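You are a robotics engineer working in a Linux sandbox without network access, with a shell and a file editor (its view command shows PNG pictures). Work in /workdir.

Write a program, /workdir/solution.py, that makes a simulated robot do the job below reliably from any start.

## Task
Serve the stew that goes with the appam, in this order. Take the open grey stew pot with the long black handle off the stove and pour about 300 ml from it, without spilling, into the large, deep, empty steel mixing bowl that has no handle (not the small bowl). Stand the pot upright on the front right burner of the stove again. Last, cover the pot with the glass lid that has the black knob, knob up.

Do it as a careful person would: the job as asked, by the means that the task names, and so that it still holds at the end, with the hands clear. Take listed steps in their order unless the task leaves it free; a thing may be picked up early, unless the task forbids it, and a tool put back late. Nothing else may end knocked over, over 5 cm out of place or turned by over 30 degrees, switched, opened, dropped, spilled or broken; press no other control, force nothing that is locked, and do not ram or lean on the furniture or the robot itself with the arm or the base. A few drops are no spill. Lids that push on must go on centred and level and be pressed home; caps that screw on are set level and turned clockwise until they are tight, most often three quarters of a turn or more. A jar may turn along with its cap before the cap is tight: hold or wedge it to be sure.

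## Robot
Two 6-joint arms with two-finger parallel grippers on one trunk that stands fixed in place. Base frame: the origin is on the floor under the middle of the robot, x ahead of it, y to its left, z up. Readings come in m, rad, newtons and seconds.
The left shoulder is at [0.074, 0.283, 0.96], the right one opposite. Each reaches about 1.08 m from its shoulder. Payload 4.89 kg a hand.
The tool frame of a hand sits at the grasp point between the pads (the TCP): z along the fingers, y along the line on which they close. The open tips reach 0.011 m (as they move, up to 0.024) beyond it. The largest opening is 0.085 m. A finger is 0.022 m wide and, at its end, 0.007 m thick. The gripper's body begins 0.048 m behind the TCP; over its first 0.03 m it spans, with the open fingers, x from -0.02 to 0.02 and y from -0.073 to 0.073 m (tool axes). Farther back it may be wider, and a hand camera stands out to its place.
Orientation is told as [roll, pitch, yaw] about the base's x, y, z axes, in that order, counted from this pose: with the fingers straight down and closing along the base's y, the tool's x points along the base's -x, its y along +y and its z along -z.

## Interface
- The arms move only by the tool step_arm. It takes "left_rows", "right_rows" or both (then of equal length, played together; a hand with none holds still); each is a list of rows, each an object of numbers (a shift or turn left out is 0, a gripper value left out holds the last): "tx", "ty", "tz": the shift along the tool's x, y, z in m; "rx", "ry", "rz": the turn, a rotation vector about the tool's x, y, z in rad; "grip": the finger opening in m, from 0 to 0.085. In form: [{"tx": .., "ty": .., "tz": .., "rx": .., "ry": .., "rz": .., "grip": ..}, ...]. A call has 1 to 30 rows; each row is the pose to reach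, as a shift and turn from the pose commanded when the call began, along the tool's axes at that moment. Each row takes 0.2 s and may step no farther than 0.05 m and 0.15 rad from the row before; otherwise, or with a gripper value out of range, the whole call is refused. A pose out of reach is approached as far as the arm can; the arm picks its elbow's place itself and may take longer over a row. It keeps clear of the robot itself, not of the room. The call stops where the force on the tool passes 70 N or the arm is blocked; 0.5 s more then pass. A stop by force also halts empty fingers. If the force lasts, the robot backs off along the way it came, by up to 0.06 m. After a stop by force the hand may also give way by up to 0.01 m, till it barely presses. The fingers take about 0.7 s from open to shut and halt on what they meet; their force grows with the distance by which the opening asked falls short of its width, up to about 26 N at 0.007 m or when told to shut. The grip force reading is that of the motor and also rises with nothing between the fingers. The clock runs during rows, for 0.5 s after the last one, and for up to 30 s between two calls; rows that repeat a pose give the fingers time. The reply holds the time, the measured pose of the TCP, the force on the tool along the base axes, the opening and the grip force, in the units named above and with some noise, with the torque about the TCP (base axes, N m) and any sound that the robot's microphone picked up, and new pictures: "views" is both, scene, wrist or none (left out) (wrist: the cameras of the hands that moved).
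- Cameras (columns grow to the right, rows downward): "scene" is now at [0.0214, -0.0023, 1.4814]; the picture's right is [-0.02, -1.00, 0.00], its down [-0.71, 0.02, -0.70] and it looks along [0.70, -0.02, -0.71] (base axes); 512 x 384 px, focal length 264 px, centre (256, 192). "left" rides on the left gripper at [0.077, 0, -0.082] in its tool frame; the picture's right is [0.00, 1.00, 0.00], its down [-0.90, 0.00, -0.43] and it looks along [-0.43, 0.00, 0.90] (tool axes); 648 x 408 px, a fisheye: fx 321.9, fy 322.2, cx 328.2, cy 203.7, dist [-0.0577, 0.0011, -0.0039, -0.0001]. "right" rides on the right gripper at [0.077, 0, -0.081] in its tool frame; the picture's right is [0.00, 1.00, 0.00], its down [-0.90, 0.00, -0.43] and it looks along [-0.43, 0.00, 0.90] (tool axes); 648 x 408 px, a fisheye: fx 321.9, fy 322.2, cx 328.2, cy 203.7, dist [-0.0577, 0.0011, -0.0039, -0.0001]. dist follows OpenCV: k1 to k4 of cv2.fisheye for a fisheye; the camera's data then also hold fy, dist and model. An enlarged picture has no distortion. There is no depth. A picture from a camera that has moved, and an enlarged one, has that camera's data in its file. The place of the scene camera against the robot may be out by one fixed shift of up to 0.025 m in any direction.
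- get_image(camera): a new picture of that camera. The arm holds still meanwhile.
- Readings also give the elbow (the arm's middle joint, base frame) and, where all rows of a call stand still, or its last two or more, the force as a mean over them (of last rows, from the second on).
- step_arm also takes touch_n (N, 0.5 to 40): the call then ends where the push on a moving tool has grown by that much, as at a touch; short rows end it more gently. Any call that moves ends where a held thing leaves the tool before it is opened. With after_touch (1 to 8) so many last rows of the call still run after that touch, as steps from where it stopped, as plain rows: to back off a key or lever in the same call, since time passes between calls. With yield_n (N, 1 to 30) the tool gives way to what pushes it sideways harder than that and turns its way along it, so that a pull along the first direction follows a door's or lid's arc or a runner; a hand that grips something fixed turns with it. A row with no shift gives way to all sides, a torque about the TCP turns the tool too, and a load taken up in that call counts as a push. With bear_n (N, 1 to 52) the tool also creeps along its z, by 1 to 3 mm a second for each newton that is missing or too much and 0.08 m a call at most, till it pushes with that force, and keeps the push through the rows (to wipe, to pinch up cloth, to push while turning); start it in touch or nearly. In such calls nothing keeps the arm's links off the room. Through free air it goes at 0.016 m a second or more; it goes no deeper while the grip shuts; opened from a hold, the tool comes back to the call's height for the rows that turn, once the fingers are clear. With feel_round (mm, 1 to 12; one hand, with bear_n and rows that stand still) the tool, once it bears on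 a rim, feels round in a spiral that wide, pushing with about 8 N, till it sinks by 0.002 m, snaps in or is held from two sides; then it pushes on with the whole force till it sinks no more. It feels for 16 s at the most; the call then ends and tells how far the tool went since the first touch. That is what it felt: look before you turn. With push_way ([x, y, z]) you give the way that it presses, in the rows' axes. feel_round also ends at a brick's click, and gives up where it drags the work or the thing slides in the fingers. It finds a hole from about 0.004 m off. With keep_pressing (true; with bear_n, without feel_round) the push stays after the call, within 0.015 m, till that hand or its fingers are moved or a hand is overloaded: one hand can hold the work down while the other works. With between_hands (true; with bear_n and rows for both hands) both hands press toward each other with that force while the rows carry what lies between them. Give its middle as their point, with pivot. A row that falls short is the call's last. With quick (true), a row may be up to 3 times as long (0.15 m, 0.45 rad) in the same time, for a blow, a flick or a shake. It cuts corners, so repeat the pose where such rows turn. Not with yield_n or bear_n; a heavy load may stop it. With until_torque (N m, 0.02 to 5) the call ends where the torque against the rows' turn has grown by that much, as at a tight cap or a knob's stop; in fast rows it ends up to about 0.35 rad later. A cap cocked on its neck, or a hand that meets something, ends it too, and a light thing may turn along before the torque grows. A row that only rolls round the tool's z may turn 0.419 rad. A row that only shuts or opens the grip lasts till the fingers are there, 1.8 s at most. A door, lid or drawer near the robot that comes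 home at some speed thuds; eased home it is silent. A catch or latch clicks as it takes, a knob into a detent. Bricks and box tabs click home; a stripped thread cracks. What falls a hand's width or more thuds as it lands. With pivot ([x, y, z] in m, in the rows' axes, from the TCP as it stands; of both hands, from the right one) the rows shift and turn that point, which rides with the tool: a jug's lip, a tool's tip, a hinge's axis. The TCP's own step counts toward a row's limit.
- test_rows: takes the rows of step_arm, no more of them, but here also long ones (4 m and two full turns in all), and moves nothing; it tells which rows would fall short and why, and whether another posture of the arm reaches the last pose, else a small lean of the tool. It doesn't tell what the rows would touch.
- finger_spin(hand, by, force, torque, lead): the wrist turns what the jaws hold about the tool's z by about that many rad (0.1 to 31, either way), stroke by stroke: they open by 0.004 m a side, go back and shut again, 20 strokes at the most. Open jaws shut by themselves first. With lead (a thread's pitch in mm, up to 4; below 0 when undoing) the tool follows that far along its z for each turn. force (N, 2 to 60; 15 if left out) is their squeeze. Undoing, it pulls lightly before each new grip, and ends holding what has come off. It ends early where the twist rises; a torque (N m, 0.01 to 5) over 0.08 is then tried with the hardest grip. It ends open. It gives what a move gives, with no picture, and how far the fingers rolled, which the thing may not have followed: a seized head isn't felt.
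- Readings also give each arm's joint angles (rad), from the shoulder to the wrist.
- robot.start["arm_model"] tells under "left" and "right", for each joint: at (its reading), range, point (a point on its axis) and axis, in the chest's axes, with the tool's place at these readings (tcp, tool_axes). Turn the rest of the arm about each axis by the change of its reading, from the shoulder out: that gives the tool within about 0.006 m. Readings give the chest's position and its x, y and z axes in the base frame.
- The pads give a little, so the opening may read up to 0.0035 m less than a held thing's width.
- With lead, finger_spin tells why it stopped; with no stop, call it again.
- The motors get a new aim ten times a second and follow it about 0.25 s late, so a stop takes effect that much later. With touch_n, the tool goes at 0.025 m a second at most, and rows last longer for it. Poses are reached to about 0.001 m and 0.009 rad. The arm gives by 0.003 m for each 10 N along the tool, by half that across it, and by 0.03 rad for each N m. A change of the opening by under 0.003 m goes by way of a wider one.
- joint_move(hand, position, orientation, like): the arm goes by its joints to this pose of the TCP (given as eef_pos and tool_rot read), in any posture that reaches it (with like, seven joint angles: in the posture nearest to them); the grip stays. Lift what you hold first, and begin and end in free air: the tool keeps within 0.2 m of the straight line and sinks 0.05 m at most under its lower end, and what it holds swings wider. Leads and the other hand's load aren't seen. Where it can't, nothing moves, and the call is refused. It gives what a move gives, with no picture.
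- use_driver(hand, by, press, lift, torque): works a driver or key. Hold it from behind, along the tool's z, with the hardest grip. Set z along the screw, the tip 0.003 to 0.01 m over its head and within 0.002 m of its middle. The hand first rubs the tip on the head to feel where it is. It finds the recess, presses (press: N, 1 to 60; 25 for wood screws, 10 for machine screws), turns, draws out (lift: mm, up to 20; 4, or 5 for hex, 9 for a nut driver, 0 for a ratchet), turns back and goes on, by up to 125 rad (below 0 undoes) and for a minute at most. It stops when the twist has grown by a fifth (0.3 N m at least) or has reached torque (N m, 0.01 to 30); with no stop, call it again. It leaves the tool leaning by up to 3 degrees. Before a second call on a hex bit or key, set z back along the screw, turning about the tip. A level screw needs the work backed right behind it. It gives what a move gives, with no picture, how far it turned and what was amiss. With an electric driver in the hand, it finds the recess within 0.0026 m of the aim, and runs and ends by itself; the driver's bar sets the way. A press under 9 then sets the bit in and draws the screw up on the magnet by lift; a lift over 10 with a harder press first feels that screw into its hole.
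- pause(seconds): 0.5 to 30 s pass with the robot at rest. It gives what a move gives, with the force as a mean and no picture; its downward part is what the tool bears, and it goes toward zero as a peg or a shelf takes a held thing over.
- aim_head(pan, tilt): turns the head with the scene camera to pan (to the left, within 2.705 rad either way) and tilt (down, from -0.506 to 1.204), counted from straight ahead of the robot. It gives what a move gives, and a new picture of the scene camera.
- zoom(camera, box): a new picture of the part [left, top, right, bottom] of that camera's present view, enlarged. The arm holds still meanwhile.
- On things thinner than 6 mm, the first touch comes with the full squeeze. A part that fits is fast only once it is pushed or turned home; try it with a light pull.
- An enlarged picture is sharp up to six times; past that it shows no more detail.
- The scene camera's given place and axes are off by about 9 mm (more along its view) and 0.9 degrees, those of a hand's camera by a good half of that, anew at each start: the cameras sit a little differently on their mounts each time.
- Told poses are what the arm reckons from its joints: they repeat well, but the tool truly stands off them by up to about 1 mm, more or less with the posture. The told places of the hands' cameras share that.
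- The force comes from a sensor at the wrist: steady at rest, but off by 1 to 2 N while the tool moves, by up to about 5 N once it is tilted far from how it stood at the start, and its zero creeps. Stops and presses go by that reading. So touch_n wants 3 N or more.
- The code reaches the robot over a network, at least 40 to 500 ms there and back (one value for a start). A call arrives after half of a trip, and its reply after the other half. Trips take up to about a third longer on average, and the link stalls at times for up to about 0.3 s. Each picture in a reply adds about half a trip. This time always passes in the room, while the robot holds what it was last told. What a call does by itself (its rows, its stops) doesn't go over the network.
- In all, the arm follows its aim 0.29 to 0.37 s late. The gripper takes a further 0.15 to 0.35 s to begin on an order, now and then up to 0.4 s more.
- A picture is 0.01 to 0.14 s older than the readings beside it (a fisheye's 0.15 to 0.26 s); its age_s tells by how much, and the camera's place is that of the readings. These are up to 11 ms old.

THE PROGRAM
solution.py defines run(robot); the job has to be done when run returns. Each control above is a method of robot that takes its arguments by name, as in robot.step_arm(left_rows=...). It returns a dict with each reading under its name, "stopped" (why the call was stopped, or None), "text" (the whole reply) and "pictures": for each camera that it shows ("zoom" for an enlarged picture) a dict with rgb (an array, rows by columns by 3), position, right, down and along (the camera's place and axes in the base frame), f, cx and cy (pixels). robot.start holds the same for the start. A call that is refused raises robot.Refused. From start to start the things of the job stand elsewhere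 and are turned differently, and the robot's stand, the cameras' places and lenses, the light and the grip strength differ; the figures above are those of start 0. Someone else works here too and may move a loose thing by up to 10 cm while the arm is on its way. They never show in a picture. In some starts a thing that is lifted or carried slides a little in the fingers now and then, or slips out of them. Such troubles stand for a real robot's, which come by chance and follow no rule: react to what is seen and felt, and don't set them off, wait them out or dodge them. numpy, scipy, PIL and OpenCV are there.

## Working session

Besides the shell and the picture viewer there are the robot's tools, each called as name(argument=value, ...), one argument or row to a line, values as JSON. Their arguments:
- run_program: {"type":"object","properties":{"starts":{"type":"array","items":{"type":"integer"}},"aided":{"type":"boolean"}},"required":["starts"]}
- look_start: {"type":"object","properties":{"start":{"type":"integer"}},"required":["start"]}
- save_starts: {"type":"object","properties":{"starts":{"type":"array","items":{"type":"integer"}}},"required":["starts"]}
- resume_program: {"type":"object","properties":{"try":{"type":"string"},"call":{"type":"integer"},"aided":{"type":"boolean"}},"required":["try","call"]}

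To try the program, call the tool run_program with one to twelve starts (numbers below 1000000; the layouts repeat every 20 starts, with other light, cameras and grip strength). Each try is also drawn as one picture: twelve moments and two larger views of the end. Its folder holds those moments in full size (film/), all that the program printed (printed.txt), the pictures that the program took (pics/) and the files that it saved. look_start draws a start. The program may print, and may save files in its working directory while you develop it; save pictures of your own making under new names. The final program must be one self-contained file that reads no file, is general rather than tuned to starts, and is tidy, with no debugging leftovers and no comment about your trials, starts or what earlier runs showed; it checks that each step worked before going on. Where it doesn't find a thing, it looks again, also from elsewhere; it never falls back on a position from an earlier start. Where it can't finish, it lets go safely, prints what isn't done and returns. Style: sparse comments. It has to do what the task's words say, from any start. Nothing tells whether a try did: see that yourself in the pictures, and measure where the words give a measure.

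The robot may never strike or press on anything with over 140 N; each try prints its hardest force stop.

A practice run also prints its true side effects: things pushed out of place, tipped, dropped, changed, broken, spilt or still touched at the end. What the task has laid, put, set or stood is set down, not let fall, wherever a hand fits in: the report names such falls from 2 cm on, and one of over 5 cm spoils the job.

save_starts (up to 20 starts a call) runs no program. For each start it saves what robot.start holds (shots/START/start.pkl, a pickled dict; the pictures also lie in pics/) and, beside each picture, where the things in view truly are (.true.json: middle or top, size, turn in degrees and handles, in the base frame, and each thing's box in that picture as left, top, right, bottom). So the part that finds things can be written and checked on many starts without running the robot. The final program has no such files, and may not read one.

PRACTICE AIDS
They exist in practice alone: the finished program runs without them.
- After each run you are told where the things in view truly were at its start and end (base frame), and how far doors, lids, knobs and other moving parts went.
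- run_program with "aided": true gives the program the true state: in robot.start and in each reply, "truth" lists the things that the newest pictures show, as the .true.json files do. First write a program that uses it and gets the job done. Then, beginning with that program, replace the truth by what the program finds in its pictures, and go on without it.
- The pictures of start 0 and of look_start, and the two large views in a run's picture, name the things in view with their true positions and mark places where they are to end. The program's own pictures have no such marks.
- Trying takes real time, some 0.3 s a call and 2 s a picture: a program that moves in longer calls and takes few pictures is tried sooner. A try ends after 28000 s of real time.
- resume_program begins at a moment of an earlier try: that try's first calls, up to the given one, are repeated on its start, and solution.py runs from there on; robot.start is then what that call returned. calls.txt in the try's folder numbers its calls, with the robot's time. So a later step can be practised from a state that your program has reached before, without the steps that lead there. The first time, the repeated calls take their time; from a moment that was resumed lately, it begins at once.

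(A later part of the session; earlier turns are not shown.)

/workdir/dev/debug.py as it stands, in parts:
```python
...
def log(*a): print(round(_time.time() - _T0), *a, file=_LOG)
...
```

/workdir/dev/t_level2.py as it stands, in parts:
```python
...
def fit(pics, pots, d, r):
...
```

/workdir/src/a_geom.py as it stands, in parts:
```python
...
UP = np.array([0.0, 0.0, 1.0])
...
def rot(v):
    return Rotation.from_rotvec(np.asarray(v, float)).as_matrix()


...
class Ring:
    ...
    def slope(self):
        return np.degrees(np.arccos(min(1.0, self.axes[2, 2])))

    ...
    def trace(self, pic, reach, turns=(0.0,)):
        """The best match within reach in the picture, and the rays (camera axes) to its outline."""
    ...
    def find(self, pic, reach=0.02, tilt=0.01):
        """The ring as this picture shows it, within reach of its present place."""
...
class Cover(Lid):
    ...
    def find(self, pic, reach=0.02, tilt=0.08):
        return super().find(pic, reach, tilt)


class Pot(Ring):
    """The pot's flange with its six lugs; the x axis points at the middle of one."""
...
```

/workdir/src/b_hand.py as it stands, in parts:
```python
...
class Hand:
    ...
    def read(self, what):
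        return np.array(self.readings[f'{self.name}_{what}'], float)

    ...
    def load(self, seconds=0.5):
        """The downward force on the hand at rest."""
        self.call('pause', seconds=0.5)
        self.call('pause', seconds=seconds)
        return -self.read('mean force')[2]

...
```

```bash
cd /workdir && cat src/b_hand.py && cat dev/debug.py && cat dev/t_w.py
```

```text
# ---------------------------------------------------------------- moving

class Hand:
    """One arm: its commanded pose, its moves and its camera."""

    def __init__(self, robot, name, readings):
        self.robot, self.name, self.readings = robot, name, readings
        self.aim = self.pose()
        model = robot.start['arm_model'][name]
        self.base = np.add(model['point'][0], robot.start['chest position'])
        pic, (p, R) = robot.start['pictures'][name], self.aim
        self.eye, self.eye_axes = R.T @ (pic['position'] - p), R.T @ camera_axes(pic)
        self.mount = np.zeros(6)

    def call(self, control, **arguments):
        reply = getattr(self.robot, control)(**arguments)
        self.readings.update(reply)
        return reply

    def read(self, what):
        return np.array(self.readings[f'{self.name}_{what}'], float)

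    def pose(self):
        return self.read('eef_pos'), Rotation.from_euler('xyz', self.read('tool_rot')).as_matrix() @ DOWN

    def rows(self, poses, grip=None):
        p0, R0 = self.aim
        extra = {} if grip is None else {'grip': grip}
        rows = [np.r_[R0.T @ (p - p0), rotvec(R0.T @ R)].tolist() for p, R in poses]
        return {f'{self.name}_rows': [dict(zip(('tx', 'ty', 'tz', 'rx', 'ry', 'rz'), r), **extra) for r in rows]}

    def reaches(self, poses):
        return 'every row is in reach' in self.robot.test_rows(**self.rows(poses))['text']

    def play(self, poses, grip=None, touch=None):
        """Run through the poses. With touch (N), tells whether it ended at one."""
        options = {} if touch is None else {'touch_n': touch}
        for i in range(0, len(poses), 30):
            reply = self.call('step_arm', **self.rows(poses[i:i + 30], grip), **options)
            if reply['stopped'] or 'out of reach' in reply['text']:
                self.aim, why = self.pose(), reply['stopped'] or 'a pose is out of reach'
                if 'as much as was asked' in why:
                    return True
                raise (Slip if 'left the tool' in why else Trouble)(f'{self.name} hand: {why}')
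            self.aim = poses[i:i + 30][-1]
        return False

    def move(self, p, R=None, step=0.04, turn=0.12, gently=False, **options):
        """A straight move; gently, it speeds up and slows down within one call."""
        p0, R0 = self.aim
        shift, spin = p - p0, np.zeros(3) if R is None else rotvec(R @ R0.T)
        n = max(np.linalg.norm(shift) / step, np.linalg.norm(spin) / turn, 1)
        n = int(np.ceil(min(30, n * np.pi / 2) if gently else n))
        shares = np.arange(1, n + 1) / n
        if gently:
            shares = (1 - np.cos(np.pi * shares)) / 2
        return self.play([(p0 + s * shift, rot(s * spin) @ R0) for s in shares], **options)

    def settle(self):
        """Count further moves from where the hand truly is."""
        self.aim = self.pose()[0], self.aim[1]

    def grip(self, opening):
        self.play([self.aim] * 2, grip=opening)
        return float(self.read('opening'))

    def load(self, seconds=0.5):
        """The downward force on the hand at rest."""
        self.call('pause', seconds=0.5)
        self.call('pause', seconds=seconds)
        return -self.read('mean force')[2]

    def postures(self, postures):
        """Go through these joint angles."""
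        start = self.robot.start
        model = start['arm_model'][self.name]
        for angles in postures:
            p, R = np.array(model['tcp']), np.array(model['tool_axes']).T
            for angle, at, point, axis in list(zip(angles, model['at'], model['point'], model['axis']))[::-1]:
                turn = rot(np.multiply(axis, angle - at))
                p, R = point + turn @ (p - point), turn @ R
            rpy = Rotation.from_matrix(R @ DOWN).as_euler('xyz')
            reply = self.call('joint_move', hand=self.name, position=(p + start['chest position']).tolist(),
                              orientation=rpy.tolist(), like=list(angles))
            self.aim = self.pose()
            if reply['stopped']:
                raise Trouble(f'{self.name} hand: {reply["stopped"]}')

    def watch(self, eye, target):
        """Put the camera at eye, upright, and point it at the target."""
        R = frame(target - eye, -UP) @ self.eye_axes.T
        self.move(eye - R @ self.eye, R)

    def look(self, centre=None, radius=None):
        """A picture of everything in view, or an enlarged one of a sphere."""
        p, R = self.pose()
        if centre is None:
            pic = self.call('get_image', camera=self.name)['pictures'][self.name]
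        else:
            lens = dict(self.robot.start['pictures'][self.name], position=p + R @ self.eye,
                        **dict(zip(('right', 'down', 'along'), (R @ self.eye_axes).T)))
            uv, size = project(lens, centre), lens['rgb'].shape[1::-1]
            half = lens['f'] * np.arctan(radius / np.linalg.norm(centre - lens['position']))
            box = np.r_[np.maximum(uv - half, 0), np.minimum(uv + half, size)].astype(int)
            pic = self.call('zoom', camera=self.name, box=box.tolist())['pictures']['zoom']
        return remounted(dict(pic, tool=R), self.mount)

    def azimuth(self, point):
        return np.degrees(np.arctan2(point[1] - self.base[1], point[0] - self.base[0]))


class Hold:
    """Where a held thing sits in the hand."""

    def __init__(self, hand, thing):
        self.hand, self.kind = hand, type(thing)
        p, R = hand.pose()
        self.centre, self.axes = R.T @ (thing.centre - p), R.T @ thing.axes

    def thing(self):
        p, R = self.hand.pose()
        return self.kind(p + R @ self.centre, R @ self.axes)

    def pose(self, centre, axes):
        """The hand's pose that puts the thing there."""
        R = axes @ self.axes.T
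        return centre - R @ self.centre, R


class HandleGrip:
    """Poses for a slanted grip: one finger under the handle's root, the other on top further out.

    The pot's weight wedges the handle between them. Poses are told by the lower finger's corner.
    """

    CORNER = np.array([0.011, 0.038, 0.0145])
    OPENING, WALL, LEDGE = 0.076, 0.0925, 0.037

    def __init__(self, pot):
        self.centre, self.way = pot.centre, heading(pot.handle())
        self.slant = heading(pot.handle() - np.radians(20))

    def pose(self, out, below, roll=54):
        roll = np.radians(roll)
        R = frame(np.cross(self.slant, UP), -(self.slant * np.cos(roll) + UP * np.sin(roll)))
        corner = self.centre + out * self.way + 0.0103 * np.cross(self.way, UP) - below * UP
        return corner - R @ self.CORNER, R

    def corner(self, hand):
        p, R = hand.pose()
        corner = p + R @ self.CORNER - self.centre
        return corner @ self.way, -corner[2]


# ---- development log
import time as _time, pickle as _pickle
np.set_printoptions(precision=1, suppress=True, linewidth=200)
_T0 = _time.time(); _LOG = open('log.txt', 'w', buffering=1); _PICS = []
def log(*a): print(round(_time.time() - _T0), *a, file=_LOG)
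def desc(r):
    if r is None: return 'None'
    return f"{type(r).__name__} {r.centre*1000} n{np.degrees(r.axes[:2,2])} yaw {np.degrees(np.arctan2(r.axes[1,0], r.axes[0,0])):.1f} seen {r.seen:.2f}"
def _wrap(cls, name, after):
    f = getattr(cls, name)
    def g(self, *a, **k):
        try: r = f(self, *a, **k)
        except Exception as e:
            log(name, 'RAISED', repr(e)); raise
        after(self, r, *a, **k); return r
    setattr(cls, name, g)
def _state(h):
    p, R = h.pose()
    return f"{h.name} t{h.readings['clock']} p{p*1000} F{h.read('contact_force')} M{h.read('moment')} open {h.read('opening')*1000:.1f} ff {h.read('finger_force'):.0f} sag {(p-h.aim[0])*1000} {np.degrees(rotvec(R@h.aim[1].T))} q{h.read('joint angles')}"
def _played(h, r, poses, grip=None, touch=None):
    snd = [l for l in h.readings['text'].split('\n') if 'sound' in l.lower() or 'hear' in l.lower() or 'microphone' in l.lower()]
    log('  play', len(poses), grip, touch, r, _state(h), *snd)
_wrap(Hand, 'play', _played)
_wrap(Hand, 'load', lambda h, r, *a: log('  load', round(float(r), 2), h.readings['clock'], h.readings[h.name + '_mean force'], h.readings[h.name + '_moment']))
def _looked(h, pic, *a):
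    _PICS.append(1); _pickle.dump(pic, open(f'p{len(_PICS):02d}_{h.name}.pkl', 'wb')); log('  look', f'p{len(_PICS):02d}_{h.name}')
_wrap(Hand, 'look', _looked)
_wrap(Hand, 'reaches', lambda h, r, *a: log('  reaches', r))
_wrap(Ring, 'find', lambda s, r, *a, **k: log('    find', desc(s), '->', desc(r)))
_wrap(Ring, 'again', lambda s, r, *a, **k: log('  again', desc(r)))
_wrap(HandleGrip, 'corner', lambda s, r, *a: log('  corner', np.array(r) * 1000))
_wrap(Job, 'measure_pot', lambda j, r, *a: log('POT', desc(j.pot), 'burner', j.burner * 1000, 'mount', j.left.mount[:3] * 1000, np.degrees(j.left.mount[3:]), 'RMOUNT', j.right.mount[:3] * 1000, np.degrees(j.right.mount[3:])))
_wrap(Job, 'see', lambda j, r, g, *a: log('  see', desc(g), '=>', desc(r)))
_wrap(Ring, 'fit', lambda s, r, v, **k: k.get('calibrate') and log('  calib', desc(r[0])))
_wrap(Job, 'check_hold', lambda j, r, **k: log('HOLD', j.hold.centre * 1000, np.degrees(rotvec(j.hold.axes)), desc(j.hold.thing())))
for _n in ('search', 'seat_grip', 'take_pot', 'carry_to_bowl', 'pour', 'return_pot', 'take_lid', 'put_lid', 'cover_pot', 'bowl_stays', 'lid_on_pot', 'lay_lid', 'serve', 'clear_stove', 'free_hand'):
    if hasattr(Job, _n): _wrap(Job, _n, lambda j, r, *a, _n=_n, **k: log('DONE', _n, desc(r) if isinstance(r, Ring) else '' if isinstance(r, Hold) else r, round(j.poured)))
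import re, sys, numpy as np, ast
for run in sys.argv[1:]:
    print(run)
    for l in open(run + '/log.txt'):
        if ' W ' not in l: continue
        t = l.split(); tag = t[2]
        v = [ast.literal_eval(x) for x in re.findall(r'\[[^\]]*\]', l)]
        M, F, p, c, n = map(np.array, v)
        arm = (c - p - 33 * n) / 1000; arm[2] = 0
        L = np.linalg.norm(arm); ax = np.cross(arm / L, [0, 0, -1.0])
        print('  %-7s t %s F %.2f  M %.3f  lever %.4f  M/L %.2f' % (tag, t[3], -F[2], M @ ax, L, M @ ax / L))
```

```bash
cd /workdir && cat src/a_geom.py
```

```text
"""Pour 300 ml of stew into the mixing bowl, put the pot back on its burner and cover it."""
import cv2
import numpy as np
from scipy.ndimage import gaussian_filter, maximum_filter
from scipy.optimize import least_squares
from scipy.spatial.transform import Rotation

UP = np.array([0.0, 0.0, 1.0])
DOWN = np.diag([-1.0, 1.0, -1.0])

# Sizes of the things (m), and the heights at which their outlines are searched for.
POT_R, POT_LUG, POT_Z = 0.0844, 0.0036, 1.03
LUG_TO_HANDLE = np.radians(5.9)
BURNER_R, BURNER_BELOW_RIM = 0.0915, 0.134
BOWL_R, BOWL_Z = 0.0945, 0.893
LID_R, LID_Z, KNOB_ABOVE_RING = 0.1005, 0.806, 0.042

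ML_PER_NEWTON = 99.0
PORTION, LEEWAY = 300.0, 20.0


class Trouble(Exception):
    """A step that didn't work."""


class Slip(Trouble):
    """The held thing has left the fingers."""


def rot(v):
    return Rotation.from_rotvec(np.asarray(v, float)).as_matrix()


def rotvec(R):
    return Rotation.from_matrix(R).as_rotvec()


def heading(a):
    a = np.asarray(a, float)
    return np.stack([np.cos(a), np.sin(a), 0 * a], -1)


def flat(v):
    return float(np.hypot(v[0], v[1]))


def frame(z, y):
    z = z / np.linalg.norm(z)
    y = y - z * (y @ z)
    y = y / np.linalg.norm(y)
    return np.array([np.cross(y, z), y, z]).T


def leaning(azimuth, lean, roll=0.0):
    """Fingers down, rolled, then leant towards the azimuth (degrees)."""
    azimuth, lean, roll = np.radians([azimuth, lean, roll])
    return rot(UP * azimuth) @ rot([0, -lean, 0]) @ rot(UP * roll) @ DOWN


# ---------------------------------------------------------------- seeing

def camera_axes(pic):
    return np.array([pic['right'], pic['down'], pic['along']]).T


def remounted(pic, mount):
    """The picture with its camera shifted and turned on the hand (tool axes)."""
    turn = rot(pic['tool'] @ mount[3:])
    return dict(pic, position=pic['position'] + pic['tool'] @ mount[:3],
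                **{k: turn @ pic[k] for k in ('right', 'down', 'along')})


def project(pic, points):
    x, y, z = np.moveaxis((points - pic['position']) @ camera_axes(pic), -1, 0)
    if pic.get('model') == 'fisheye':
        r = np.hypot(x, y) + 1e-12
        t = np.arctan2(r, z)
        scale = np.where(t < 1.4, t * np.polyval([*pic['dist'][::-1], 1], t * t), 1e3) / r
    else:
        scale = 1 / np.maximum(z, 1e-6)
    return np.stack([pic['cx'] + pic['f'] * x * scale,
                     pic['cy'] + pic.get('fy', pic['f']) * y * scale], -1)


def rays_through(pic, uv):
    xy = (uv - [pic['cx'], pic['cy']]) / [pic['f'], pic.get('fy', pic['f'])]
    r = np.hypot(*xy.T) + 1e-12
    t = np.arctan(r)
    if pic.get('model') == 'fisheye':
        for _ in range(12):
            t = np.minimum(r / np.polyval([*pic['dist'][::-1], 1], t * t), 1.4)
    return np.c_[xy * (np.sin(t) / r)[:, None], np.cos(t)]


def pixels(pic, uv, blur=0.0):
    """Log brightness at these places of the picture; NaN outside it."""
    image = gaussian_filter(np.log(pic['rgb'].mean(2, dtype=np.float32) + 12), blur)
    uv = np.clip(uv - 0.5, -9, 9999).astype(np.float32)
    return cv2.remap(image, uv[..., 0], uv[..., 1], cv2.INTER_LINEAR, borderValue=np.nan)


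def sample(pic, points, blur=0.0):
    return pixels(pic, project(pic, points), blur)


def circle_centres(pic, radius, z, low, high, least=0.3, step=0.003):
    """Likely centres of level circles of this radius at height z, best first."""
    pad = radius + 4 * step
    xs, ys = (np.arange(a - pad, b + pad, step) for a, b in zip(low, high))
    grid = np.stack(np.broadcast_arrays(xs[:, None], ys[None, :], z), -1)
    gx, gy = (np.nan_to_num(g) for g in np.gradient(sample(pic, grid, 0.8)))
    field = (gx + 1j * gy) ** 2 / (gx * gx + gy * gy + 0.04 ** 2)
    n = int(pad / step)
    k = np.arange(-n, n + 1) * step
    w = k[:, None] + 1j * k[None, :]
    band = np.exp(-0.5 * ((np.abs(w) - radius) / step) ** 2)
    kernel = band * np.exp(2j * np.angle(w)) / band.sum()
    score = cv2.filter2D(field.real, -1, kernel.real) + cv2.filter2D(field.imag, -1, kernel.imag)
    score, grid = score[n:-n, n:-n], grid[n:-n, n:-n]
    peaks = (score == maximum_filter(score, 25)) & (score > least)
    return grid[peaks][np.argsort(-score[peaks])][:5]


class Ring:
    """A round outline in space."""

    ANGLES = np.radians(np.arange(0, 360, 2))
    radius = None
    line_width = 0.0        # of the bright line that it shows as; 0 for the edge of a bright thing
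    turns = (0.0,)          # about its axis, worth trying when matching it

    def __init__(self, centre, axes=np.eye(3)):
        self.centre, self.axes, self.seen = np.array(centre, float), axes, 0.0

    def profile(self, a):
        return np.full(np.shape(a), self.radius)

    def moved(self, shift, turn=np.zeros(3)):
        """A copy, shifted, and turned about its own axes."""
        return type(self)(self.centre + shift, self.axes @ rot(turn))

    def slope(self):
        return np.degrees(np.arccos(min(1.0, self.axes[2, 2])))

    def tone(self, pic, inner, outer):
        """Typical log brightness between two radii."""
        points = np.linspace(inner, outer, 8)[:, None, None] * heading(self.ANGLES) @ self.axes.T
        values = sample(pic, self.centre + points)
        return np.nanmedian(values) if np.isfinite(values).any() else np.nan

    def trace(self, pic, reach, turns=(0.0,)):
        """The best match within reach in the picture, and the rays (camera axes) to its outline."""
        a, step = self.ANGLES, 0.5
        ways, mean = heading(a) @ self.axes.T, self.profile(a).mean()
        base = self.centre + mean * ways
        uv = project(pic, base)
        normal = (np.roll(uv, -1, 0) - np.roll(uv, 1, 0)) @ [[0, 1], [-1, 0]]
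        normal /= np.linalg.norm(normal, axis=1, keepdims=True) + 1e-9
        sight = self.centre - pic['position']
        scale, axes = pic['f'] / np.linalg.norm(sight), frame(sight, pic['down']) * [1, 1, 1.5]
        radial, *gains = (((project(pic, base + 1e-4 * v) - uv) * normal).sum(1) / 1e-4 for v in (ways, *axes.T))
        gains = np.array(gains)

        span = int((2.5 * reach + 0.008) * scale / step) + 16
        view = pixels(pic, uv + np.arange(-span, span + 1)[:, None, None] * step * normal)
        sigma = max(1.1, 0.4 * self.line_width * scale) / step
        if self.line_width:
            view, gap = gaussian_filter(view, (0.6 * sigma, 0)), int(2.2 * sigma)
            strength = 0.5 * (view - np.maximum(np.roll(view, gap, 0), np.roll(view, -gap, 0)))
        else:
            strength = -gaussian_filter(view, (sigma, 0), order=(1, 0)) * sigma
        strength = np.nan_to_num(strength).clip(0)
        vote = gaussian_filter(strength / (strength + 0.04), (max(1.5, 0.05 * reach * scale / step), 0))
        columns = np.arange(len(a))

        def rows(offsets):
            return np.clip(np.rint(offsets / step).astype(int) + span, 0, 2 * span)

        shifts = np.linspace(-reach, reach, 21)
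        trials = np.stack(np.meshgrid(shifts, shifts, shifts), -1).reshape(-1, 3)
        shapes = [(self.profile(a - t) - mean) * radial for t in turns]
        offsets = trials @ gains[:, ::3]
        scores = np.array([vote[rows(s[::3] + offsets), columns[::3]].mean(1) for s in shapes])
        i, j = np.unravel_index(scores.argmax(), scores.shape)
        window = rows(shapes[i] + trials[j] @ gains + np.arange(-7, 8)[:, None] * step).clip(1, 2 * span - 1)
        best = window[strength[window, columns].argmax(0), columns]
        low, top, high = (strength[best + k, columns] for k in (-1, 0, 1))
        seen = (top > 0.012) & (top > low) & (top > high)
        peak = best - span + 0.5 * (high - low) / np.maximum(2 * top - low - high, 1e-9)
        ring = self.moved(axes @ trials[j], UP * turns[i])
        return ring, rays_through(pic, (uv + peak[:, None] * step * normal)[seen])

    def misses(self, pic, rays):
        """By how much the rays pass the outline, as seen from the camera."""
        eye, rays = (pic['position'] - self.centre) @ self.axes, rays @ camera_axes(pic).T @ self.axes
        hit = eye[:2] - rays[:, :2] * eye[2] / rays[:, 2:]
        r = np.hypot(*hit.T)
        slant = (rays[:, :2] * hit).sum(1) / r / rays[:, 2]
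        return (r - self.profile(np.arctan2(hit[:, 1], hit[:, 0]))) / np.hypot(1, slant)

    def fit(self, views, shift=0.03, tilt=0.03, turn=0.1, calibrate=False):
        """Fit to (picture, rays) pairs. Returns the ring and the correction of the camera's mount."""
        freedom = np.r_[shift, shift, shift, tilt, tilt, turn, np.repeat([0.004, 0.007], 3) * calibrate]

        def unpack(x):
            x = x * freedom
            ring, mount = self.moved(x[:3], x[3:6]), x[6:]
            return ring, mount, np.concatenate([ring.misses(remounted(p, mount), rays) for p, rays in views])

        def errors(x):
            miss = unpack(x)[2] / 0.0005
            return np.r_[0.4 * miss / (1 + miss ** 2) ** 0.3, x]

        ring, mount, miss = unpack(least_squares(errors, np.zeros(12), max_nfev=30).x)
        ring.seen = (np.abs(miss) < 0.0008).sum() / len(self.ANGLES) / len(views)
        return ring, mount

    def find(self, pic, reach=0.02, tilt=0.01):
        """The ring as this picture shows it, within reach of its present place."""
        ring, turns = self, self.turns
        for bound in (reach, 0.005, 0.002):
            ring, rays = ring.trace(pic, bound, turns)
            ring, _ = ring.fit([(pic, rays)], tilt=tilt)
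            turns = np.radians([-4, -2, 0, 2, 4]) if len(turns) > 1 else turns
        return ring

    @classmethod
    def spot(cls, pic, z, low, high, seen, guesses=()):
        """Such things at about height z in this area, the most clearly seen first."""
        guesses = [*guesses, *map(cls, circle_centres(pic, cls.radius, z, low, high))]
        rings = [ring for ring in (guess.find(pic) for guess in guesses)
                 if ring.seen > seen and abs(ring.centre[2] - z) < 0.03 and ring.looks_right(pic)]
        return sorted(rings, key=lambda ring: -ring.seen)

    def again(self, pic, seen):
        """The same thing in a new picture, even if it was moved; None if it isn't there."""
        near = self.centre[:2]
        return next(iter(self.spot(pic, self.centre[2], near - 0.13, near + 0.13, seen, [self])), None)


class Bowl(Ring):
    radius = BOWL_R

    def looks_right(self, pic):
        """A broad steel rim, and nothing white inside."""
        rim = self.tone(pic, 0.086, 0.092)
        return rim > self.tone(pic, 0.102, 0.12) + 0.55 and rim > self.tone(pic, 0.01, 0.05) - 0.7


class Lid(Ring):
    radius, line_width = LID_R, 0.003

    def looks_right(self, pic):
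        """A steel ring round clear glass, with a dark knob."""
        rim, glass = self.tone(pic, LID_R - 0.001, LID_R + 0.001), self.tone(pic, 0.04, 0.08)
        knob = self.moved(0.03 * UP).tone(pic, 0.002, 0.02)
        return rim > max(glass, knob) + 0.2 and glass < self.tone(pic, 0.11, 0.13) + 0.6

    def knob(self):
        return self.centre + KNOB_ABOVE_RING * self.axes[:, 2]


class Cover(Lid):
    """The lid where it lies on the pot."""

    def looks_right(self, pic):
        """The knob shows dark against the stew."""
        return self.moved(0.03 * UP).tone(pic, 0.002, 0.02) < self.tone(pic, 0.045, 0.065) - 0.3

    def find(self, pic, reach=0.02, tilt=0.08):
        return super().find(pic, reach, tilt)


class Pot(Ring):
    """The pot's flange with its six lugs; the x axis points at the middle of one."""

    radius, line_width, turns = POT_R, 0.001, np.radians(np.arange(-28, 29, 4))

    def profile(self, a):
        off = np.abs((a + np.pi / 6) % (np.pi / 3) - np.pi / 6)
        return POT_R + POT_LUG * np.clip(0.5 + (np.radians(15) - off) / np.radians(4.5), 0, 1)

    def looks_right(self, pic):
        """Pale stew in a dark pot."""
        return self.tone(pic, 0.005, 0.04) > self.tone(pic, 0.1, 0.12) + 0.7

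    def find(self, pic, reach=0.03, tilt=0.05):
        return super().find(pic, reach, tilt)

    def handle(self):
        return np.arctan2(self.axes[1, 0], self.axes[0, 0]) + LUG_TO_HANDLE

    def turned_to_handle(self, pics):
        """The same pot with its x axis at the lug where the handle's two straight edges show."""
        along, across = np.arange(0.115, 0.18, 0.001)[:, None, None], np.linspace(-0.02, 0.02, 81)[:, None]
        scores = np.zeros(6)
        for k in range(6):
            a = self.handle() + k * np.pi / 3
            strip = self.centre - 0.003 * UP + along * heading(a) + across * heading(a + np.pi / 2)
            for pic in pics:
                slope = np.nan_to_num(gaussian_filter(sample(pic, strip), 1.5, order=(0, 1)))
                edges = np.abs(np.median(slope, 0))
                scores[k] += min(edges[5:24].max(), edges[-24:-5].max())
        if scores.max() < 1.8 * np.sort(scores)[-2]:
            raise Trouble("the pot's handle wasn't found")
        return self.moved(0, UP * scores.argmax() * np.pi / 3)

    def burner(self, pics):
        """Where the rim is when the pot stands in the middle of the burner under it."""
        shifts = np.arange(-0.12, 0.121, 0.002)
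        centres = self.centre + np.stack(np.meshgrid(shifts, shifts, -BURNER_BELOW_RIM), -1).reshape(-1, 1, 3)
        ways, score = heading(self.ANGLES[::3]), 0
        for pic in pics:
            inner, ring, outer = (sample(pic, centres + (BURNER_R + d) * ways) for d in (-0.0045, 0, 0.0045))
            score += np.nan_to_num(ring - np.maximum(inner, outer)).clip(0, 0.6).mean(1) / len(pics)
        return centres[score.argmax(), 0] + BURNER_BELOW_RIM * UP if score.max() > 0.07 else self.centre
```

```bash
cd /workdir && cat dev/e20.py && python dev/t_w.py runs/023_start21 runs/023_start24 runs/023_start25; ls runs/023_start24; cat runs/023_start24/printed.txt | tail -20
```

```text
def weigh(j, tag):
    h = j.left
    f = h.load(1.5); r = h.readings
    extra = {k: v for k, v in r.items() if k.startswith('left_') and 'mean' in k}
    p, R = h.pose(); t = j.hold.thing()
    log('W', tag, r['clock'], round(float(f), 2), r['left_moment'], extra, (p * 1000).round(1).tolist(), (t.centre * 1000).round(1).tolist(), t.axes[:, 2].round(3).tolist())
def level_cycles(j, tag):
    p, R = j.hold.pose(j.burner + 0.04 * UP, j.pot.axes)
    j.left.move(p, R, step=0.01, turn=0.03, gently=True)
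    for k in range(4):
        j.left.play([(p + (-1) ** k * d * UP, R) for d in (0.004, 0.01, 0.01, 0.004, 0)])
        weigh(j, tag)
def shallow(j, tag):
    h, c = j.left, j.pot.centre
    for k, (dx, dz, lean) in enumerate(((-0.25, 0.015, 90), (-0.22, 0.06, 86), (-0.18, 0.085, 82))):
        h.move(c + [dx, 0, 0.1], leaning(5, lean, 180)); h.move(c + [dx, 0, dz])
        _pickle.dump(h.look(c, 0.11), open(f'{tag}{k}.pkl', 'wb'))
def bowl_views(j, tag):
    c = j.bowl.centre
    for k, eye in enumerate(([0, -0.02, 0.3], [0, -0.14, 0.26], [-0.14, -0.03, 0.26])):
        j.right.watch(c + eye, c - 0.02 * UP) if k else j.right.move(c + [0.03, 0, 0.2], DOWN)
        _pickle.dump(j.right.look(c - 0.02 * UP, 0.125), open(f'{tag}{k}.pkl', 'wb'))
    j.right.move(c + [0, -0.1, 0.3], DOWN); j.right.move(RIGHT_REST, DOWN)
def run(robot):
    j = Job(robot); hand = j.left
    j.bowl = j.search(Bowl, BOWL_Z)
    j.right.move(RIGHT_REST, DOWN)
    sights = j.pot_from_above()
    hand.move(LEFT_REST, DOWN); hand.postures(WRIST_TURN)
    j.measure_pot(sights)
    shallow(j, 'pre')
    j.take_pot()
    level_cycles(j, 'level0')
    yaw = j.carry_to_bowl()
    weigh(j, 'arrive'); print(hand.readings['text'])
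    j.check_hold(slack=1.5)
    ramp = (1 - np.cos(np.linspace(0, np.pi, 12)[1:])) / 2
    def go(tilt, shares): hand.play([j.pouring(yaw, READY_TILT + s * (tilt - READY_TILT)) for s in shares])
    for k in range(2): go(16, (0.3, 0.7, 1, 1, 0.7, 0.3, 0)); weigh(j, 'dry')
    for tilt in (26, 31):
        go(tilt, (*ramp, *[1] * 8, *ramp[-2::-1], 0)); weigh(j, tilt); weigh(j, 'same')
    for k in range(2): go(16, (0.3, 0.7, 1, 1, 0.7, 0.3, 0)); weigh(j, 'dry')
    j.raise_pot()
    hand.move(*j.hold.pose(j.burner + 0.05 * UP, j.pot.axes), step=0.025, turn=0.04, gently=True)
    j.watch_stove(); j.check_hold()
    level_cycles(j, 'level1')
    j.return_pot()
    shallow(j, 'post')
    j.right.move(RIGHT_REST, DOWN)
    bowl_views(j, 'bowl')
runs/023_start21
  level0  t 97.1 F 23.44  M 2.535  lever 0.1303  M/L 19.46
  level0  t 102.0 F 23.84  M 2.543  lever 0.1303  M/L 19.52
  level0  t 106.8 F 23.06  M 2.573  lever 0.1303  M/L 19.74
  level0  t 111.7 F 23.62  M 2.533  lever 0.1303  M/L 19.43
  arrive  t 128.0 F 23.46  M 2.439  lever 0.1247  M/L 19.55
  dry     t 133.8 F 23.40  M 2.431  lever 0.1245  M/L 19.52
  dry     t 139.9 F 23.74  M 2.459  lever 0.1246  M/L 19.74
  26      t 149.7 F 22.15  M 2.275  lever 0.1245  M/L 18.28
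  same    t 152.8 F 22.24  M 2.283  lever 0.1245  M/L 18.34
  31      t 162.6 F 20.11  M 2.086  lever 0.1246  M/L 16.74
  same    t 165.7 F 20.27  M 2.072  lever 0.1246  M/L 16.63
  dry     t 170.9 F 21.04  M 2.048  lever 0.1246  M/L 16.44
  dry     t 176.2 F 20.35  M 2.082  lever 0.1245  M/L 16.73
  level1  t 193.8 F 20.19  M 2.164  lever 0.1311  M/L 16.51
  level1  t 198.6 F 20.95  M 2.115  lever 0.1311  M/L 16.13
  level1  t 203.4 F 20.28  M 2.129  lever 0.1311  M/L 16.25
  level1  t 208.3 F 20.48  M 2.160  lever 0.1311  M/L 16.48
runs/023_start24
  level0  t 115.6 F 23.82  M 2.593  lever 0.1290  M/L 20.10
  level0  t 121.2 F 24.20  M 2.578  lever 0.1290  M/L 19.99
  level0  t 126.8 F 23.55  M 2.611  lever 0.1290  M/L 20.25
  level0  t 132.4 F 23.88  M 2.579  lever 0.1290  M/L 20.00
  arrive  t 151.8 F 22.67  M 2.547  lever 0.1234  M/L 20.65
  dry     t 158.8 F 22.88  M 2.534  lever 0.1229  M/L 20.62
  dry     t 164.7 F 22.91  M 2.535  lever 0.1231  M/L 20.58
  26      t 175.3 F 21.78  M 2.382  lever 0.1231  M/L 19.35
  same    t 178.9 F 21.94  M 2.368  lever 0.1231  M/L 19.24
  31      t 189.4 F 19.49  M 2.201  lever 0.1231  M/L 17.88
  same    t 193.0 F 19.41  M 2.222  lever 0.1231  M/L 18.05
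  dry     t 198.9 F 19.83  M 2.184  lever 0.1231  M/L 17.74
  dry     t 205.9 F 19.67  M 2.175  lever 0.1230  M/L 17.68
  level1  t 225.0 F 20.40  M 2.228  lever 0.1290  M/L 17.26
  level1  t 230.7 F 20.88  M 2.193  lever 0.1291  M/L 16.99
  level1  t 236.4 F 20.60  M 2.194  lever 0.1291  M/L 17.00
  level1  t 242.1 F 21.18  M 2.188  lever 0.1291  M/L 16.95
runs/023_start25
  level0  t 120.3 F 18.15  M 2.797  lever 0.1320  M/L 21.19
  level0  t 125.6 F 18.38  M 2.774  lever 0.1320  M/L 21.01
  level0  t 130.8 F 17.87  M 2.791  lever 0.1320  M/L 21.14
  level0  t 136.1 F 18.05  M 2.790  lever 0.1320  M/L 21.13
  arrive  t 153.6 F 17.20  M 2.689  lever 0.1257  M/L 21.38
  dry     t 160.1 F 17.06  M 2.702  lever 0.1257  M/L 21.50
  dry     t 165.8 F 16.74  M 2.689  lever 0.1256  M/L 21.40
  26      t 176.1 F 15.79  M 2.564  lever 0.1258  M/L 20.38
  same    t 179.4 F 15.71  M 2.555  lever 0.1258  M/L 20.31
  31      t 189.7 F 14.14  M 2.350  lever 0.1261  M/L 18.64
  same    t 193.1 F 14.13  M 2.359  lever 0.1261  M/L 18.71
  dry     t 199.0 F 13.95  M 2.342  lever 0.1257  M/L 18.64
  dry     t 204.7 F 14.16  M 2.346  lever 0.1255  M/L 18.70
  level1  t 223.3 F 14.79  M 2.426  lever 0.1322  M/L 18.35
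  level1  t 228.6 F 15.21  M 2.418  lever 0.1322  M/L 18.29
  level1  t 233.9 F 14.90  M 2.424  lever 0.1322  M/L 18.33
  level1  t 239.1 F 15.66  M 2.391  lever 0.1322  M/L 18.08
bowl0.pkl
bowl1.pkl
calls.txt
film
film.png
log.txt
p01_right.pkl
p02_right.pkl
p03_left.pkl
p04_left.pkl
p05_left.pkl
p06_left.pkl
p07_left.pkl
p08_right.pkl
p09_left.pkl
p10_left.pkl
p11_left.pkl
p12_right.pkl
p13_right.pkl
p14_right.pkl
p15_right.pkl
p16_right.pkl
p17_right.pkl
p18_right.pkl
p19_right.pkl
p20_right.pkl
p21_right.pkl
p22_left.pkl
p23_left.pkl
p24_left.pkl
p25_right.pkl
p26_right.pkl
pics
post0.pkl
post1.pkl
post2.pkl
pre0.pkl
pre1.pkl
pre2.pkl
printed.txt
solution.py
  File "solution.py", line 975, in run
    bowl_views(j, 'bowl')
    ~~~~~~~~~~^^^^^^^^^^^
  File "solution.py", line 946, in bowl_views
    j.right.watch(c + eye, c - 0.02 * UP) if k else j.right.move(c + [0.03, 0, 0.2], DOWN)
    ~~~~~~~~~~~~~^^^^^^^^^^^^^^^^^^^^^^^^
  File "solution.py", line 410, in watch
    self.move(eye - R @ self.eye, R)
    ~~~~~~~~~^^^^^^^^^^^^^^^^^^^^^^^
  File "solution.py", line 375, in move
    return self.play([(p0 + s * shift, rot(s * spin) @ R0) for s in shares], **options)
           ~~~~~~~~~^^^^^^^^^^^^^^^^^^^^^^^^^^^^^^^^^^^^^^^^^^^^^^^^^^^^^^^^^^^^^^^^^^^
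  File "solution.py", line 898, in g
    try: r = f(self, *a, **k)
             ~^^^^^^^^^^^^^^^
  File "solution.py", line 362, in play
    raise (Slip if 'left the tool' in why else Trouble)(f'{self.name} hand: {why}')
<run_path>.Trouble: right hand: a pose is out of reach
```

```bash
cd /workdir && cat dev/t_level2.py; cat shots/0/pics/*scene.true.json | head -80
```

```text
import pickle, re, sys, glob
exec(open('src/a_geom.py').read())
np.set_printoptions(precision=1, suppress=True, linewidth=200)
def edge(pic, pot, d, r):
    a = np.radians(np.arange(0, 360, 1.0)); ways = heading(a)
    c = pot.centre - d * UP
    P0 = c + r * ways
    t = (pot.centre[2] - P0[:, 2]) / (pic['position'][2] - P0[:, 2])
    Q = P0 + t[:, None] * (pic['position'] - P0)
    vis = np.hypot(*(Q - pot.centre)[:, :2].T) < 0.072
    dr = np.arange(-0.005, 0.005, 0.0001)
    V = sample(pic, c + (r + dr)[:, None, None] * ways, 0.8)
    g = -gaussian_filter(V, (3, 1), order=(1, 0))
    k = np.nan_to_num(g).argmax(0)
    ok = vis & (k > 3) & (k < len(dr) - 4)
    return (c + (r + dr[k])[:, None] * ways)[ok]
def fit(pics, pots, d, r):
    for it in range(3):
        pts = [edge(pic, pot, d, r) for pic, pot in zip(pics, pots)]
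        def err(x):
            out = []
            for pic, pot, P in zip(pics, pots, pts):
                e = pic['position']; z = pot.centre[2] - x[0]
                H = e + (P - e) * ((z - e[2]) / (P[:, 2] - e[2]))[:, None]
                out.append(np.hypot(*(H - pot.centre)[:, :2].T) - x[1])
            return np.concatenate(out) / 0.0003
        s = least_squares(err, [d, r], loss='cauchy', x_scale=0.001)
        d, r = s.x
    return d, r, pts, np.median(np.abs(s.fun)) * 0.3
k = 0
for run in sys.argv[1:]:
    L = open(run + '/log.txt').read()
    pots = [l for l in L.split('\n') if ' POT ' in l][0]
    v = [float(x) for x in re.findall(r'-?\d+\.?\d*', pots)]
    pot = Pot(np.array(v[1:4]) / 1000, rot(UP * np.radians(v[6])))
    for f in sorted(glob.glob(run + '/p*.pkl')):
        pic = pickle.load(open(f, 'rb'))
        if pic.get('model') == 'fisheye': continue
        p = pot.find(pic, tilt=0.1)
        if p.seen < 0.7 or abs(p.centre[2] - 1.03) > 0.006: continue
        n = int(f.split('/')[-1][1:3])
        d, r, pts, res = fit([pic], [p], 0.026 if n < 9 else 0.0385, 0.081 if n < 9 else 0.0868)
        print(f, 'depth %.1f r %.1f n %d res %.2f' % (d * 1000, r * 1000, len(pts[0]), res))
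        im = pic['rgb'][:, :, ::-1].copy()
        for u in project(pic, pts[0]): cv2.circle(im, tuple(int(x) for x in u), 1, (0, 0, 255), -1)
        cv2.imwrite('/tmp/d/lv_%s_%02d.png' % (run.split('start')[-1], n), im)
{"time_s": 0.0, "things": [{"name": "stew pot", "centre": [0.743, 0.354, 0.985], "size": [0.208, 0.254, 0.092], "yaw": -90.0, "tilt": 2, "foot_top_z": [0.936, 1.034], "box": [79, 109, 169, 159]}, {"name": "steel mixing bowl", "centre": [0.545, 0.046, 0.847], "size": [0.192, 0.187, 0.093], "yaw": 88.0, "tilt": 0, "foot_top_z": [0.8, 0.893], "box": [195, 182, 259, 239]}, {"name": "large glass lid", "centre": [0.531, -0.365, 0.829], "size": [0.206, 0.206, 0.057], "yaw": -78.0, "tilt": 0, "foot_top_z": [0.8, 0.857], "box": [324, 201, 389, 253]}, {"name": "front right burner knob", "centre": [0.616, 0.34, 0.854], "handles": [[0.607, 0.34, 0.854]], "moves": "turns", "axis": [-1.0, 0.0, 0.0], "pivot": [0.628, 0.34, 0.854], "now": 0.0, "shut_open": [0.0, 150.0], "box": [133, 190, 146, 204]}]}
```

```bash
cd /workdir && cat > dev/t_level3.py <<'EOF'
import pickle, re, sys, glob
src = open('dev/t_level2.py').read().split('k = 0\nfor run')[0]
exec(src)
for run in sys.argv[1:]:
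    L = open(run + '/log.txt').read()
    pots = [l for l in L.split('\n') if ' POT ' in l][0]
    v = [float(x) for x in re.findall(r'-?\d+\.?\d*', pots)]
    pot = Pot(np.array(v[1:4]) / 1000, rot(UP * np.radians(v[6])))
    res = {}
    for tag, d0, r0 in (('pre', 0.026, 0.081), ('post', 0.0385, 0.0868)):
        pics = [pickle.load(open(f'{run}/{tag}{k}.pkl', 'rb')) for k in range(3)]
        ps = [pot.find(p, tilt=0.03) for p in pics]
        views = [(pic, p.trace(pic, 0.001)[1]) for pic, p in zip(pics, ps)]
        joint, _ = ps[2].fit(views)
        print(run, tag, [round(p.seen, 2) for p in ps], joint.centre * 1000, joint.seen, joint.slope())
        extra = []
        if tag == 'pre':
            extra = [pickle.load(open(f, 'rb')) for f in sorted(glob.glob(run + '/p0[4-7]_left.pkl'))]
            extra = [p for p in extra if p.get('model') != 'fisheye']
        for use in (pics, pics[1:]):
            d, r, pts, e = fit(use, [joint] * len(use), d0, r0)
            print('   d %.1f r %.1f n %s res %.2f' % (d * 1000, r * 1000, [len(p) for p in pts], e))
        for pic in pics:
            for rr in (r0 - 0.002, r0, r0 + 0.002): pass
        res[tag] = fit(pics, [joint] * 3, d0, r0)[:2]
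    (d0, r0), (d1, r1) = res['pre'], res['post']
    print('  ml', np.pi * (d1 - d0) * (r0 * r0 + r0 * r1 + r1 * r1) / 3 * 1e6)
EOF
python dev/t_level3.py runs/023_start21 runs/023_start24 runs/023_start25
```

```text
runs/023_start21 pre [np.float64(0.91), np.float64(0.77), np.float64(1.0)] [ 827.3  293.4 1030. ] 0.9444444444444445 1.1350995115294864
   d 27.1 r 84.7 n [122, 143, 149] res 0.30
   d 28.7 r 86.4 n [139, 145] res 0.49
runs/023_start21 post [np.float64(0.92), np.float64(0.97), np.float64(1.0)] [ 842.7  300.6 1029.9] 0.9648148148148148 1.1224267658692775
   d 40.3 r 89.1 n [93, 129, 141] res 0.29
   d 40.2 r 88.9 n [129, 141] res 0.22
  ml 312.8513799377857
runs/023_start24 pre [np.float64(0.51), np.float64(0.96), np.float64(0.99)] [ 827.8  243.9 1030.4] 0.8388888888888889 1.6935463149334982
   d 28.1 r 86.8 n [117, 139, 145] res 1.00
   d 26.1 r 81.8 n [149, 157] res 1.15
runs/023_start24 post [np.float64(0.93), np.float64(0.68), np.float64(0.99)] [ 840.1  248.6 1030.3] 0.8166666666666668 1.7805007527833865
   d 40.6 r 91.0 n [91, 128, 139] res 0.75
   d 41.2 r 91.9 n [127, 138] res 0.29
  ml 311.3676504170858
runs/023_start25 pre [np.float64(0.75), np.float64(0.93), np.float64(0.88)] [ 729.3  293.2 1030.8] 0.7907407407407407 1.5851080143326564
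   d 27.7 r 86.4 n [119, 141, 146] res 0.79
   d 25.6 r 81.5 n [150, 157] res 0.89
runs/023_start25 post [np.float64(0.73), np.float64(0.73), np.float64(0.92)] [ 741.2  296.5 1030.8] 0.7222222222222222 1.673142601410063
   d 37.9 r 86.1 n [98, 136, 148] res 0.79
   d 37.1 r 85.1 n [137, 150] res 0.88
  ml 237.74830585190466
```

```bash
cd /workdir && ls runs | tail -20; for r in 022_start28 021_start17 021_start0 022_start20 022_start24; do echo == $r; grep -E 'HOLD|DONE (carry|pour|take_pot|return)|  load' runs/$r/log.txt | cut -c1-170; done
```

```text
019_start3
020_start0
020_start1
020_start12
020_start15
020_start3
020_start4
020_start5
020_start8
021_start0
021_start15
021_start17
021_start5
022_start20
022_start21
022_start24
022_start28
023_start21
023_start24
023_start25
== 022_start28
81   load -2.72 74.2 [-0.48, 0.47, 2.72] [-0.23, 0.25, -0.12]
116   load 19.75 99.3 [-0.46, 0.15, -19.75] [1.43, 2.36, -0.09]
143 HOLD [102.9  72.9  35.3] [-28.7 101.4 -94.7] Pot [ 822.9  295.7 1093.5] n[-3.5  5.2] yaw 137.8 seen 0.00
143 DONE take_pot None 0
237 HOLD [102.3  76.   25.3] [-35.6 101.4 -97.8] Pot [ 566.    35.6 1081.6] n[0.3 0.8] yaw 103.6 seen 0.00
266 DONE carry_to_bowl -30.335710796564626 0
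277   load 20.6 124.8 [0.15, -0.52, -20.6] [2.23, 1.3, 0.06]
286 HOLD [102.3  76.   25.3] [-35.6 101.4 -97.8] Pot [ 577.2   36.4 1024.9] n[ 6.3 -9.7] yaw 109.5 seen 0.00
473   load 18.98 139.2 [0.11, -0.36, -18.98] [2.06, 1.26, 0.05]
484 HOLD [102.3  76.   25.3] [-35.6 101.4 -97.8] Pot [ 576.9   36.5 1024.2] n[  6.2 -10. ] yaw 109.6 seen 0.00
563   load 17.3 153.6 [-0.2, -0.66, -17.3] [1.89, 1.19, 0.06]
563 DONE pour None 327
588 HOLD [102.3  72.3  30.5] [-32.  101.8 -96.3] Pot [ 840.8  303.  1084.5] n[-0.5  2.8] yaw 143.1 seen 0.00
595 HOLD [102.4  72.2  30.2] [-32.  101.7 -96.5] Pot [ 838.9  296.6 1043.9] n[-0.3  2.1] yaw 140.3 seen 0.00
613 DONE return_pot None 327
671   load 0.14 243.6 [0.1, -0.46, -0.14] [0.1, 0.02, -0.01]
681   load 4.27 255.7 [-0.06, -0.79, -4.27] [0.11, 0.01, 0.0]
== 021_start17
77   load -0.82 63.4 [-0.25, 0.77, 0.82] [-0.14, -0.01, -0.08]
116   load 22.01 86.1 [-0.4, 0.83, -22.01] [1.65, 1.96, -0.11]
131 HOLD [103.5  74.5  33.2] [-29.6 101.4 -95.2] Pot [ 822.2  344.  1090.2] n[-3.1  4.5] yaw 136.6 seen 0.00
131 DONE take_pot None
194 HOLD [100.9  81.4  27.3] [-34.7 100.  -94.9] Pot [ 532.4  126.2 1074.5] n[ 0.8 -2. ] yaw 107.3 seen 0.00
252 DONE carry_to_bowl -30.187207748807992
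265   load 22.21 118.1 [-0.4, 0.88, -22.21] [2.26, 0.94, -0.06]
356   load 19.48 124.8 [-0.36, 1.02, -19.48] [1.7, 0.76, -0.14]
408   load 19.26 127.7 [-0.5, 1.12, -19.26] [1.69, 0.73, -0.18]
451   load 19.19 130.6 [-0.5, 1.2, -19.19] [1.68, 0.73, -0.15]
515   load 18.72 139.2 [-0.51, 1.18, -18.72] [1.91, 0.88, -0.19]
515 DONE pour None
541 HOLD [99.6 82.5 28. ] [-35.1 100.  -94.3] Pot [ 840.6  349.6 1078.3] n[0.8 1.4] yaw 140.3 seen 0.00
548 HOLD [100.4  81.3  26.9] [-34.8  99.9 -94.7] Pot [ 839.6  348.7 1042.5] n[0.6 1.8] yaw 140.3 seen 0.00
589 DONE return_pot None
== 021_start0
80   load -1.48 69.8 [-0.6, 0.39, 1.48] [-0.14, 0.25, -0.16]
116   load 21.34 93.3 [-0.89, 0.0, -21.34] [1.52, 2.24, -0.16]
140 HOLD [102.5  74.5  26.8] [-34.7 101.4 -97.5] Pot [ 767.1  339.2 1090.2] n[-3.   3.7] yaw 132.6 seen 0.00
140 DONE take_pot None
179 HOLD [103.3  76.5  22.7] [-37. 101. -99.] Pot [ 504.4  115.4 1081.1] n[1.2 1. ] yaw 108.3 seen 0.00
243 DONE carry_to_bowl -30.417237396536848
254   load 21.53 129.4 [-1.84, 0.14, -21.53] [2.2, 1.28, -0.17]
362   load 18.58 136.5 [-1.33, 0.68, -18.58] [1.65, 1.07, -0.19]
411   load 18.62 139.9 [-1.6, 0.41, -18.62] [1.63, 1.06, -0.17]
466   load 18.58 143.3 [-1.74, 0.15, -18.58] [1.65, 1.0, -0.14]
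523   load 18.51 151.5 [-2.47, 0.77, -18.51] [1.87, 1.11, -0.31]
523 DONE pour None
553 HOLD [102.6  76.   23.2] [-37.5 101.3 -98.8] Pot [ 791.6  349.1 1080.3] n[0.4 1.6] yaw 140.6 seen 0.00
561 HOLD [102.5  76.   23.1] [-37.4 101.2 -98.8] Pot [ 790.9  347.5 1042.1] n[0.5 1.7] yaw 140.6 seen 0.00
607 DONE return_pot None
== 022_start20
74   load -1.5 68.5 [1.29, -1.79, 1.5] [-0.1, 0.27, 0.34]
99   load 21.79 90.8 [1.34, -2.65, -21.79] [1.68, 2.26, 0.48]
116 HOLD [103.5  73.7  35.1] [-28.9 101.1 -94.3] Pot [ 773.9  343.2 1091.6] n[-3.3  4.6] yaw 137.7 seen 0.00
116 DONE take_pot None 0
155 HOLD [103.9  72.9  34.9] [-28.9 101.1 -94.5] Pot [ 503.6  118.4 1081.9] n[0.6 1.4] yaw 109.8 seen 0.00
183 DONE carry_to_bowl -30.316181535297602 0
200   load 20.38 113.3 [0.64, -2.19, -20.38] [2.41, 1.42, 0.41]
209 HOLD [103.9  72.9  34.9] [-28.9 101.1 -94.5] Pot [ 505.3  116.2 1016. ] n[  6.4 -10. ] yaw 109.7 seen 0.00
387   load 19.43 126.5 [0.76, -1.84, -19.43] [2.28, 1.29, 0.34]
408 HOLD [103.9  72.9  34.9] [-28.9 101.1 -94.5] Pot [ 505.2  116.6 1016.1] n[  6.5 -10.1] yaw 109.6 seen 0.00
500   load 17.62 139.8 [0.54, -2.13, -17.62] [2.07, 1.27, 0.38]
506 HOLD [103.9  72.9  34.9] [-28.9 101.1 -94.5] Pot [ 505.6  116.7 1016.7] n[ 6.3 -9.9] yaw 109.7 seen 0.00
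567   load 16.64 152.9 [0.68, -1.52, -16.64] [2.03, 1.3, 0.3]
567 DONE pour None 370
584 HOLD [102.9  74.3  34.9] [-29.1 100.9 -94.4] Pot [ 791.4  348.7 1080. ] n[0.2 1.5] yaw 140.2 seen 0.00
590 HOLD [103.   74.   34.9] [-28.9 101.  -94.4] Pot [ 791.7  349.3 1043.4] n[0.1 2. ] yaw 140.2 seen 0.00
609 DONE return_pot None 370
663   load -0.99 236.1 [0.0, 0.45, 0.99] [0.08, 0.06, 0.0]
672   load 2.97 247.0 [0.36, 0.36, -2.97] [0.08, 0.08, 0.0]
== 022_start24
78   load 1.24 68.9 [3.35, -1.28, -1.24] [0.13, -0.16, 0.44]
116   load 23.83 91.9 [3.5, -1.84, -23.83] [1.8, 1.95, 0.51]
139 HOLD [104.6  69.6  36.1] [-27.4 102.3 -96.1] Pot [ 824.7  246.6 1094.9] n[-4.2  6.4] yaw 137.8 seen 0.00
139 DONE take_pot None 0
187 HOLD [105.1  69.7  36.7] [-27.1 102.2 -96.4] Pot [ 574.7    4.3 1080.4] n[1.3 1.5] yaw 109.9 seen 0.00
216 DONE carry_to_bowl -30.34485193745698 0
238   load 22.71 115.5 [2.99, -1.8, -22.71] [2.35, 1.05, 0.31]
250 HOLD [105.1  69.7  36.7] [-27.1 102.2 -96.4] Pot [ 575.4    2.7 1013.2] n[ 6.8 -9.9] yaw 109.7 seen 0.00
427   load 21.43 129.0 [3.03, -1.67, -21.43] [2.2, 0.95, 0.3]
441 HOLD [105.1  69.7  36.7] [-27.1 102.2 -96.4] Pot [ 574.8    2.5 1011.5] n[  6.9 -10.4] yaw 109.7 seen 0.00
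529   load 19.45 142.4 [2.99, -1.76, -19.45] [2.01, 0.93, 0.34]
529 DONE pour None 323
555 HOLD [104.7  69.3  36.4] [-27.4 102.5 -96. ] Pot [ 838.9  250.6 1079.2] n[0.1 1.3] yaw 140.4 seen 0.00
563 HOLD [104.3  69.2  36. ] [-27.3 102.3 -96.2] Pot [ 838.9  249.8 1041.5] n[0.5 1.7] yaw 140.4 seen 0.00
579 DONE return_pot None 323
644   load -0.46 226.8 [0.27, 0.05, 0.46] [0.01, 0.05, -0.03]
653   load 3.22 237.6 [0.19, -0.04, -3.22] [0.04, 0.03, -0.02]
```

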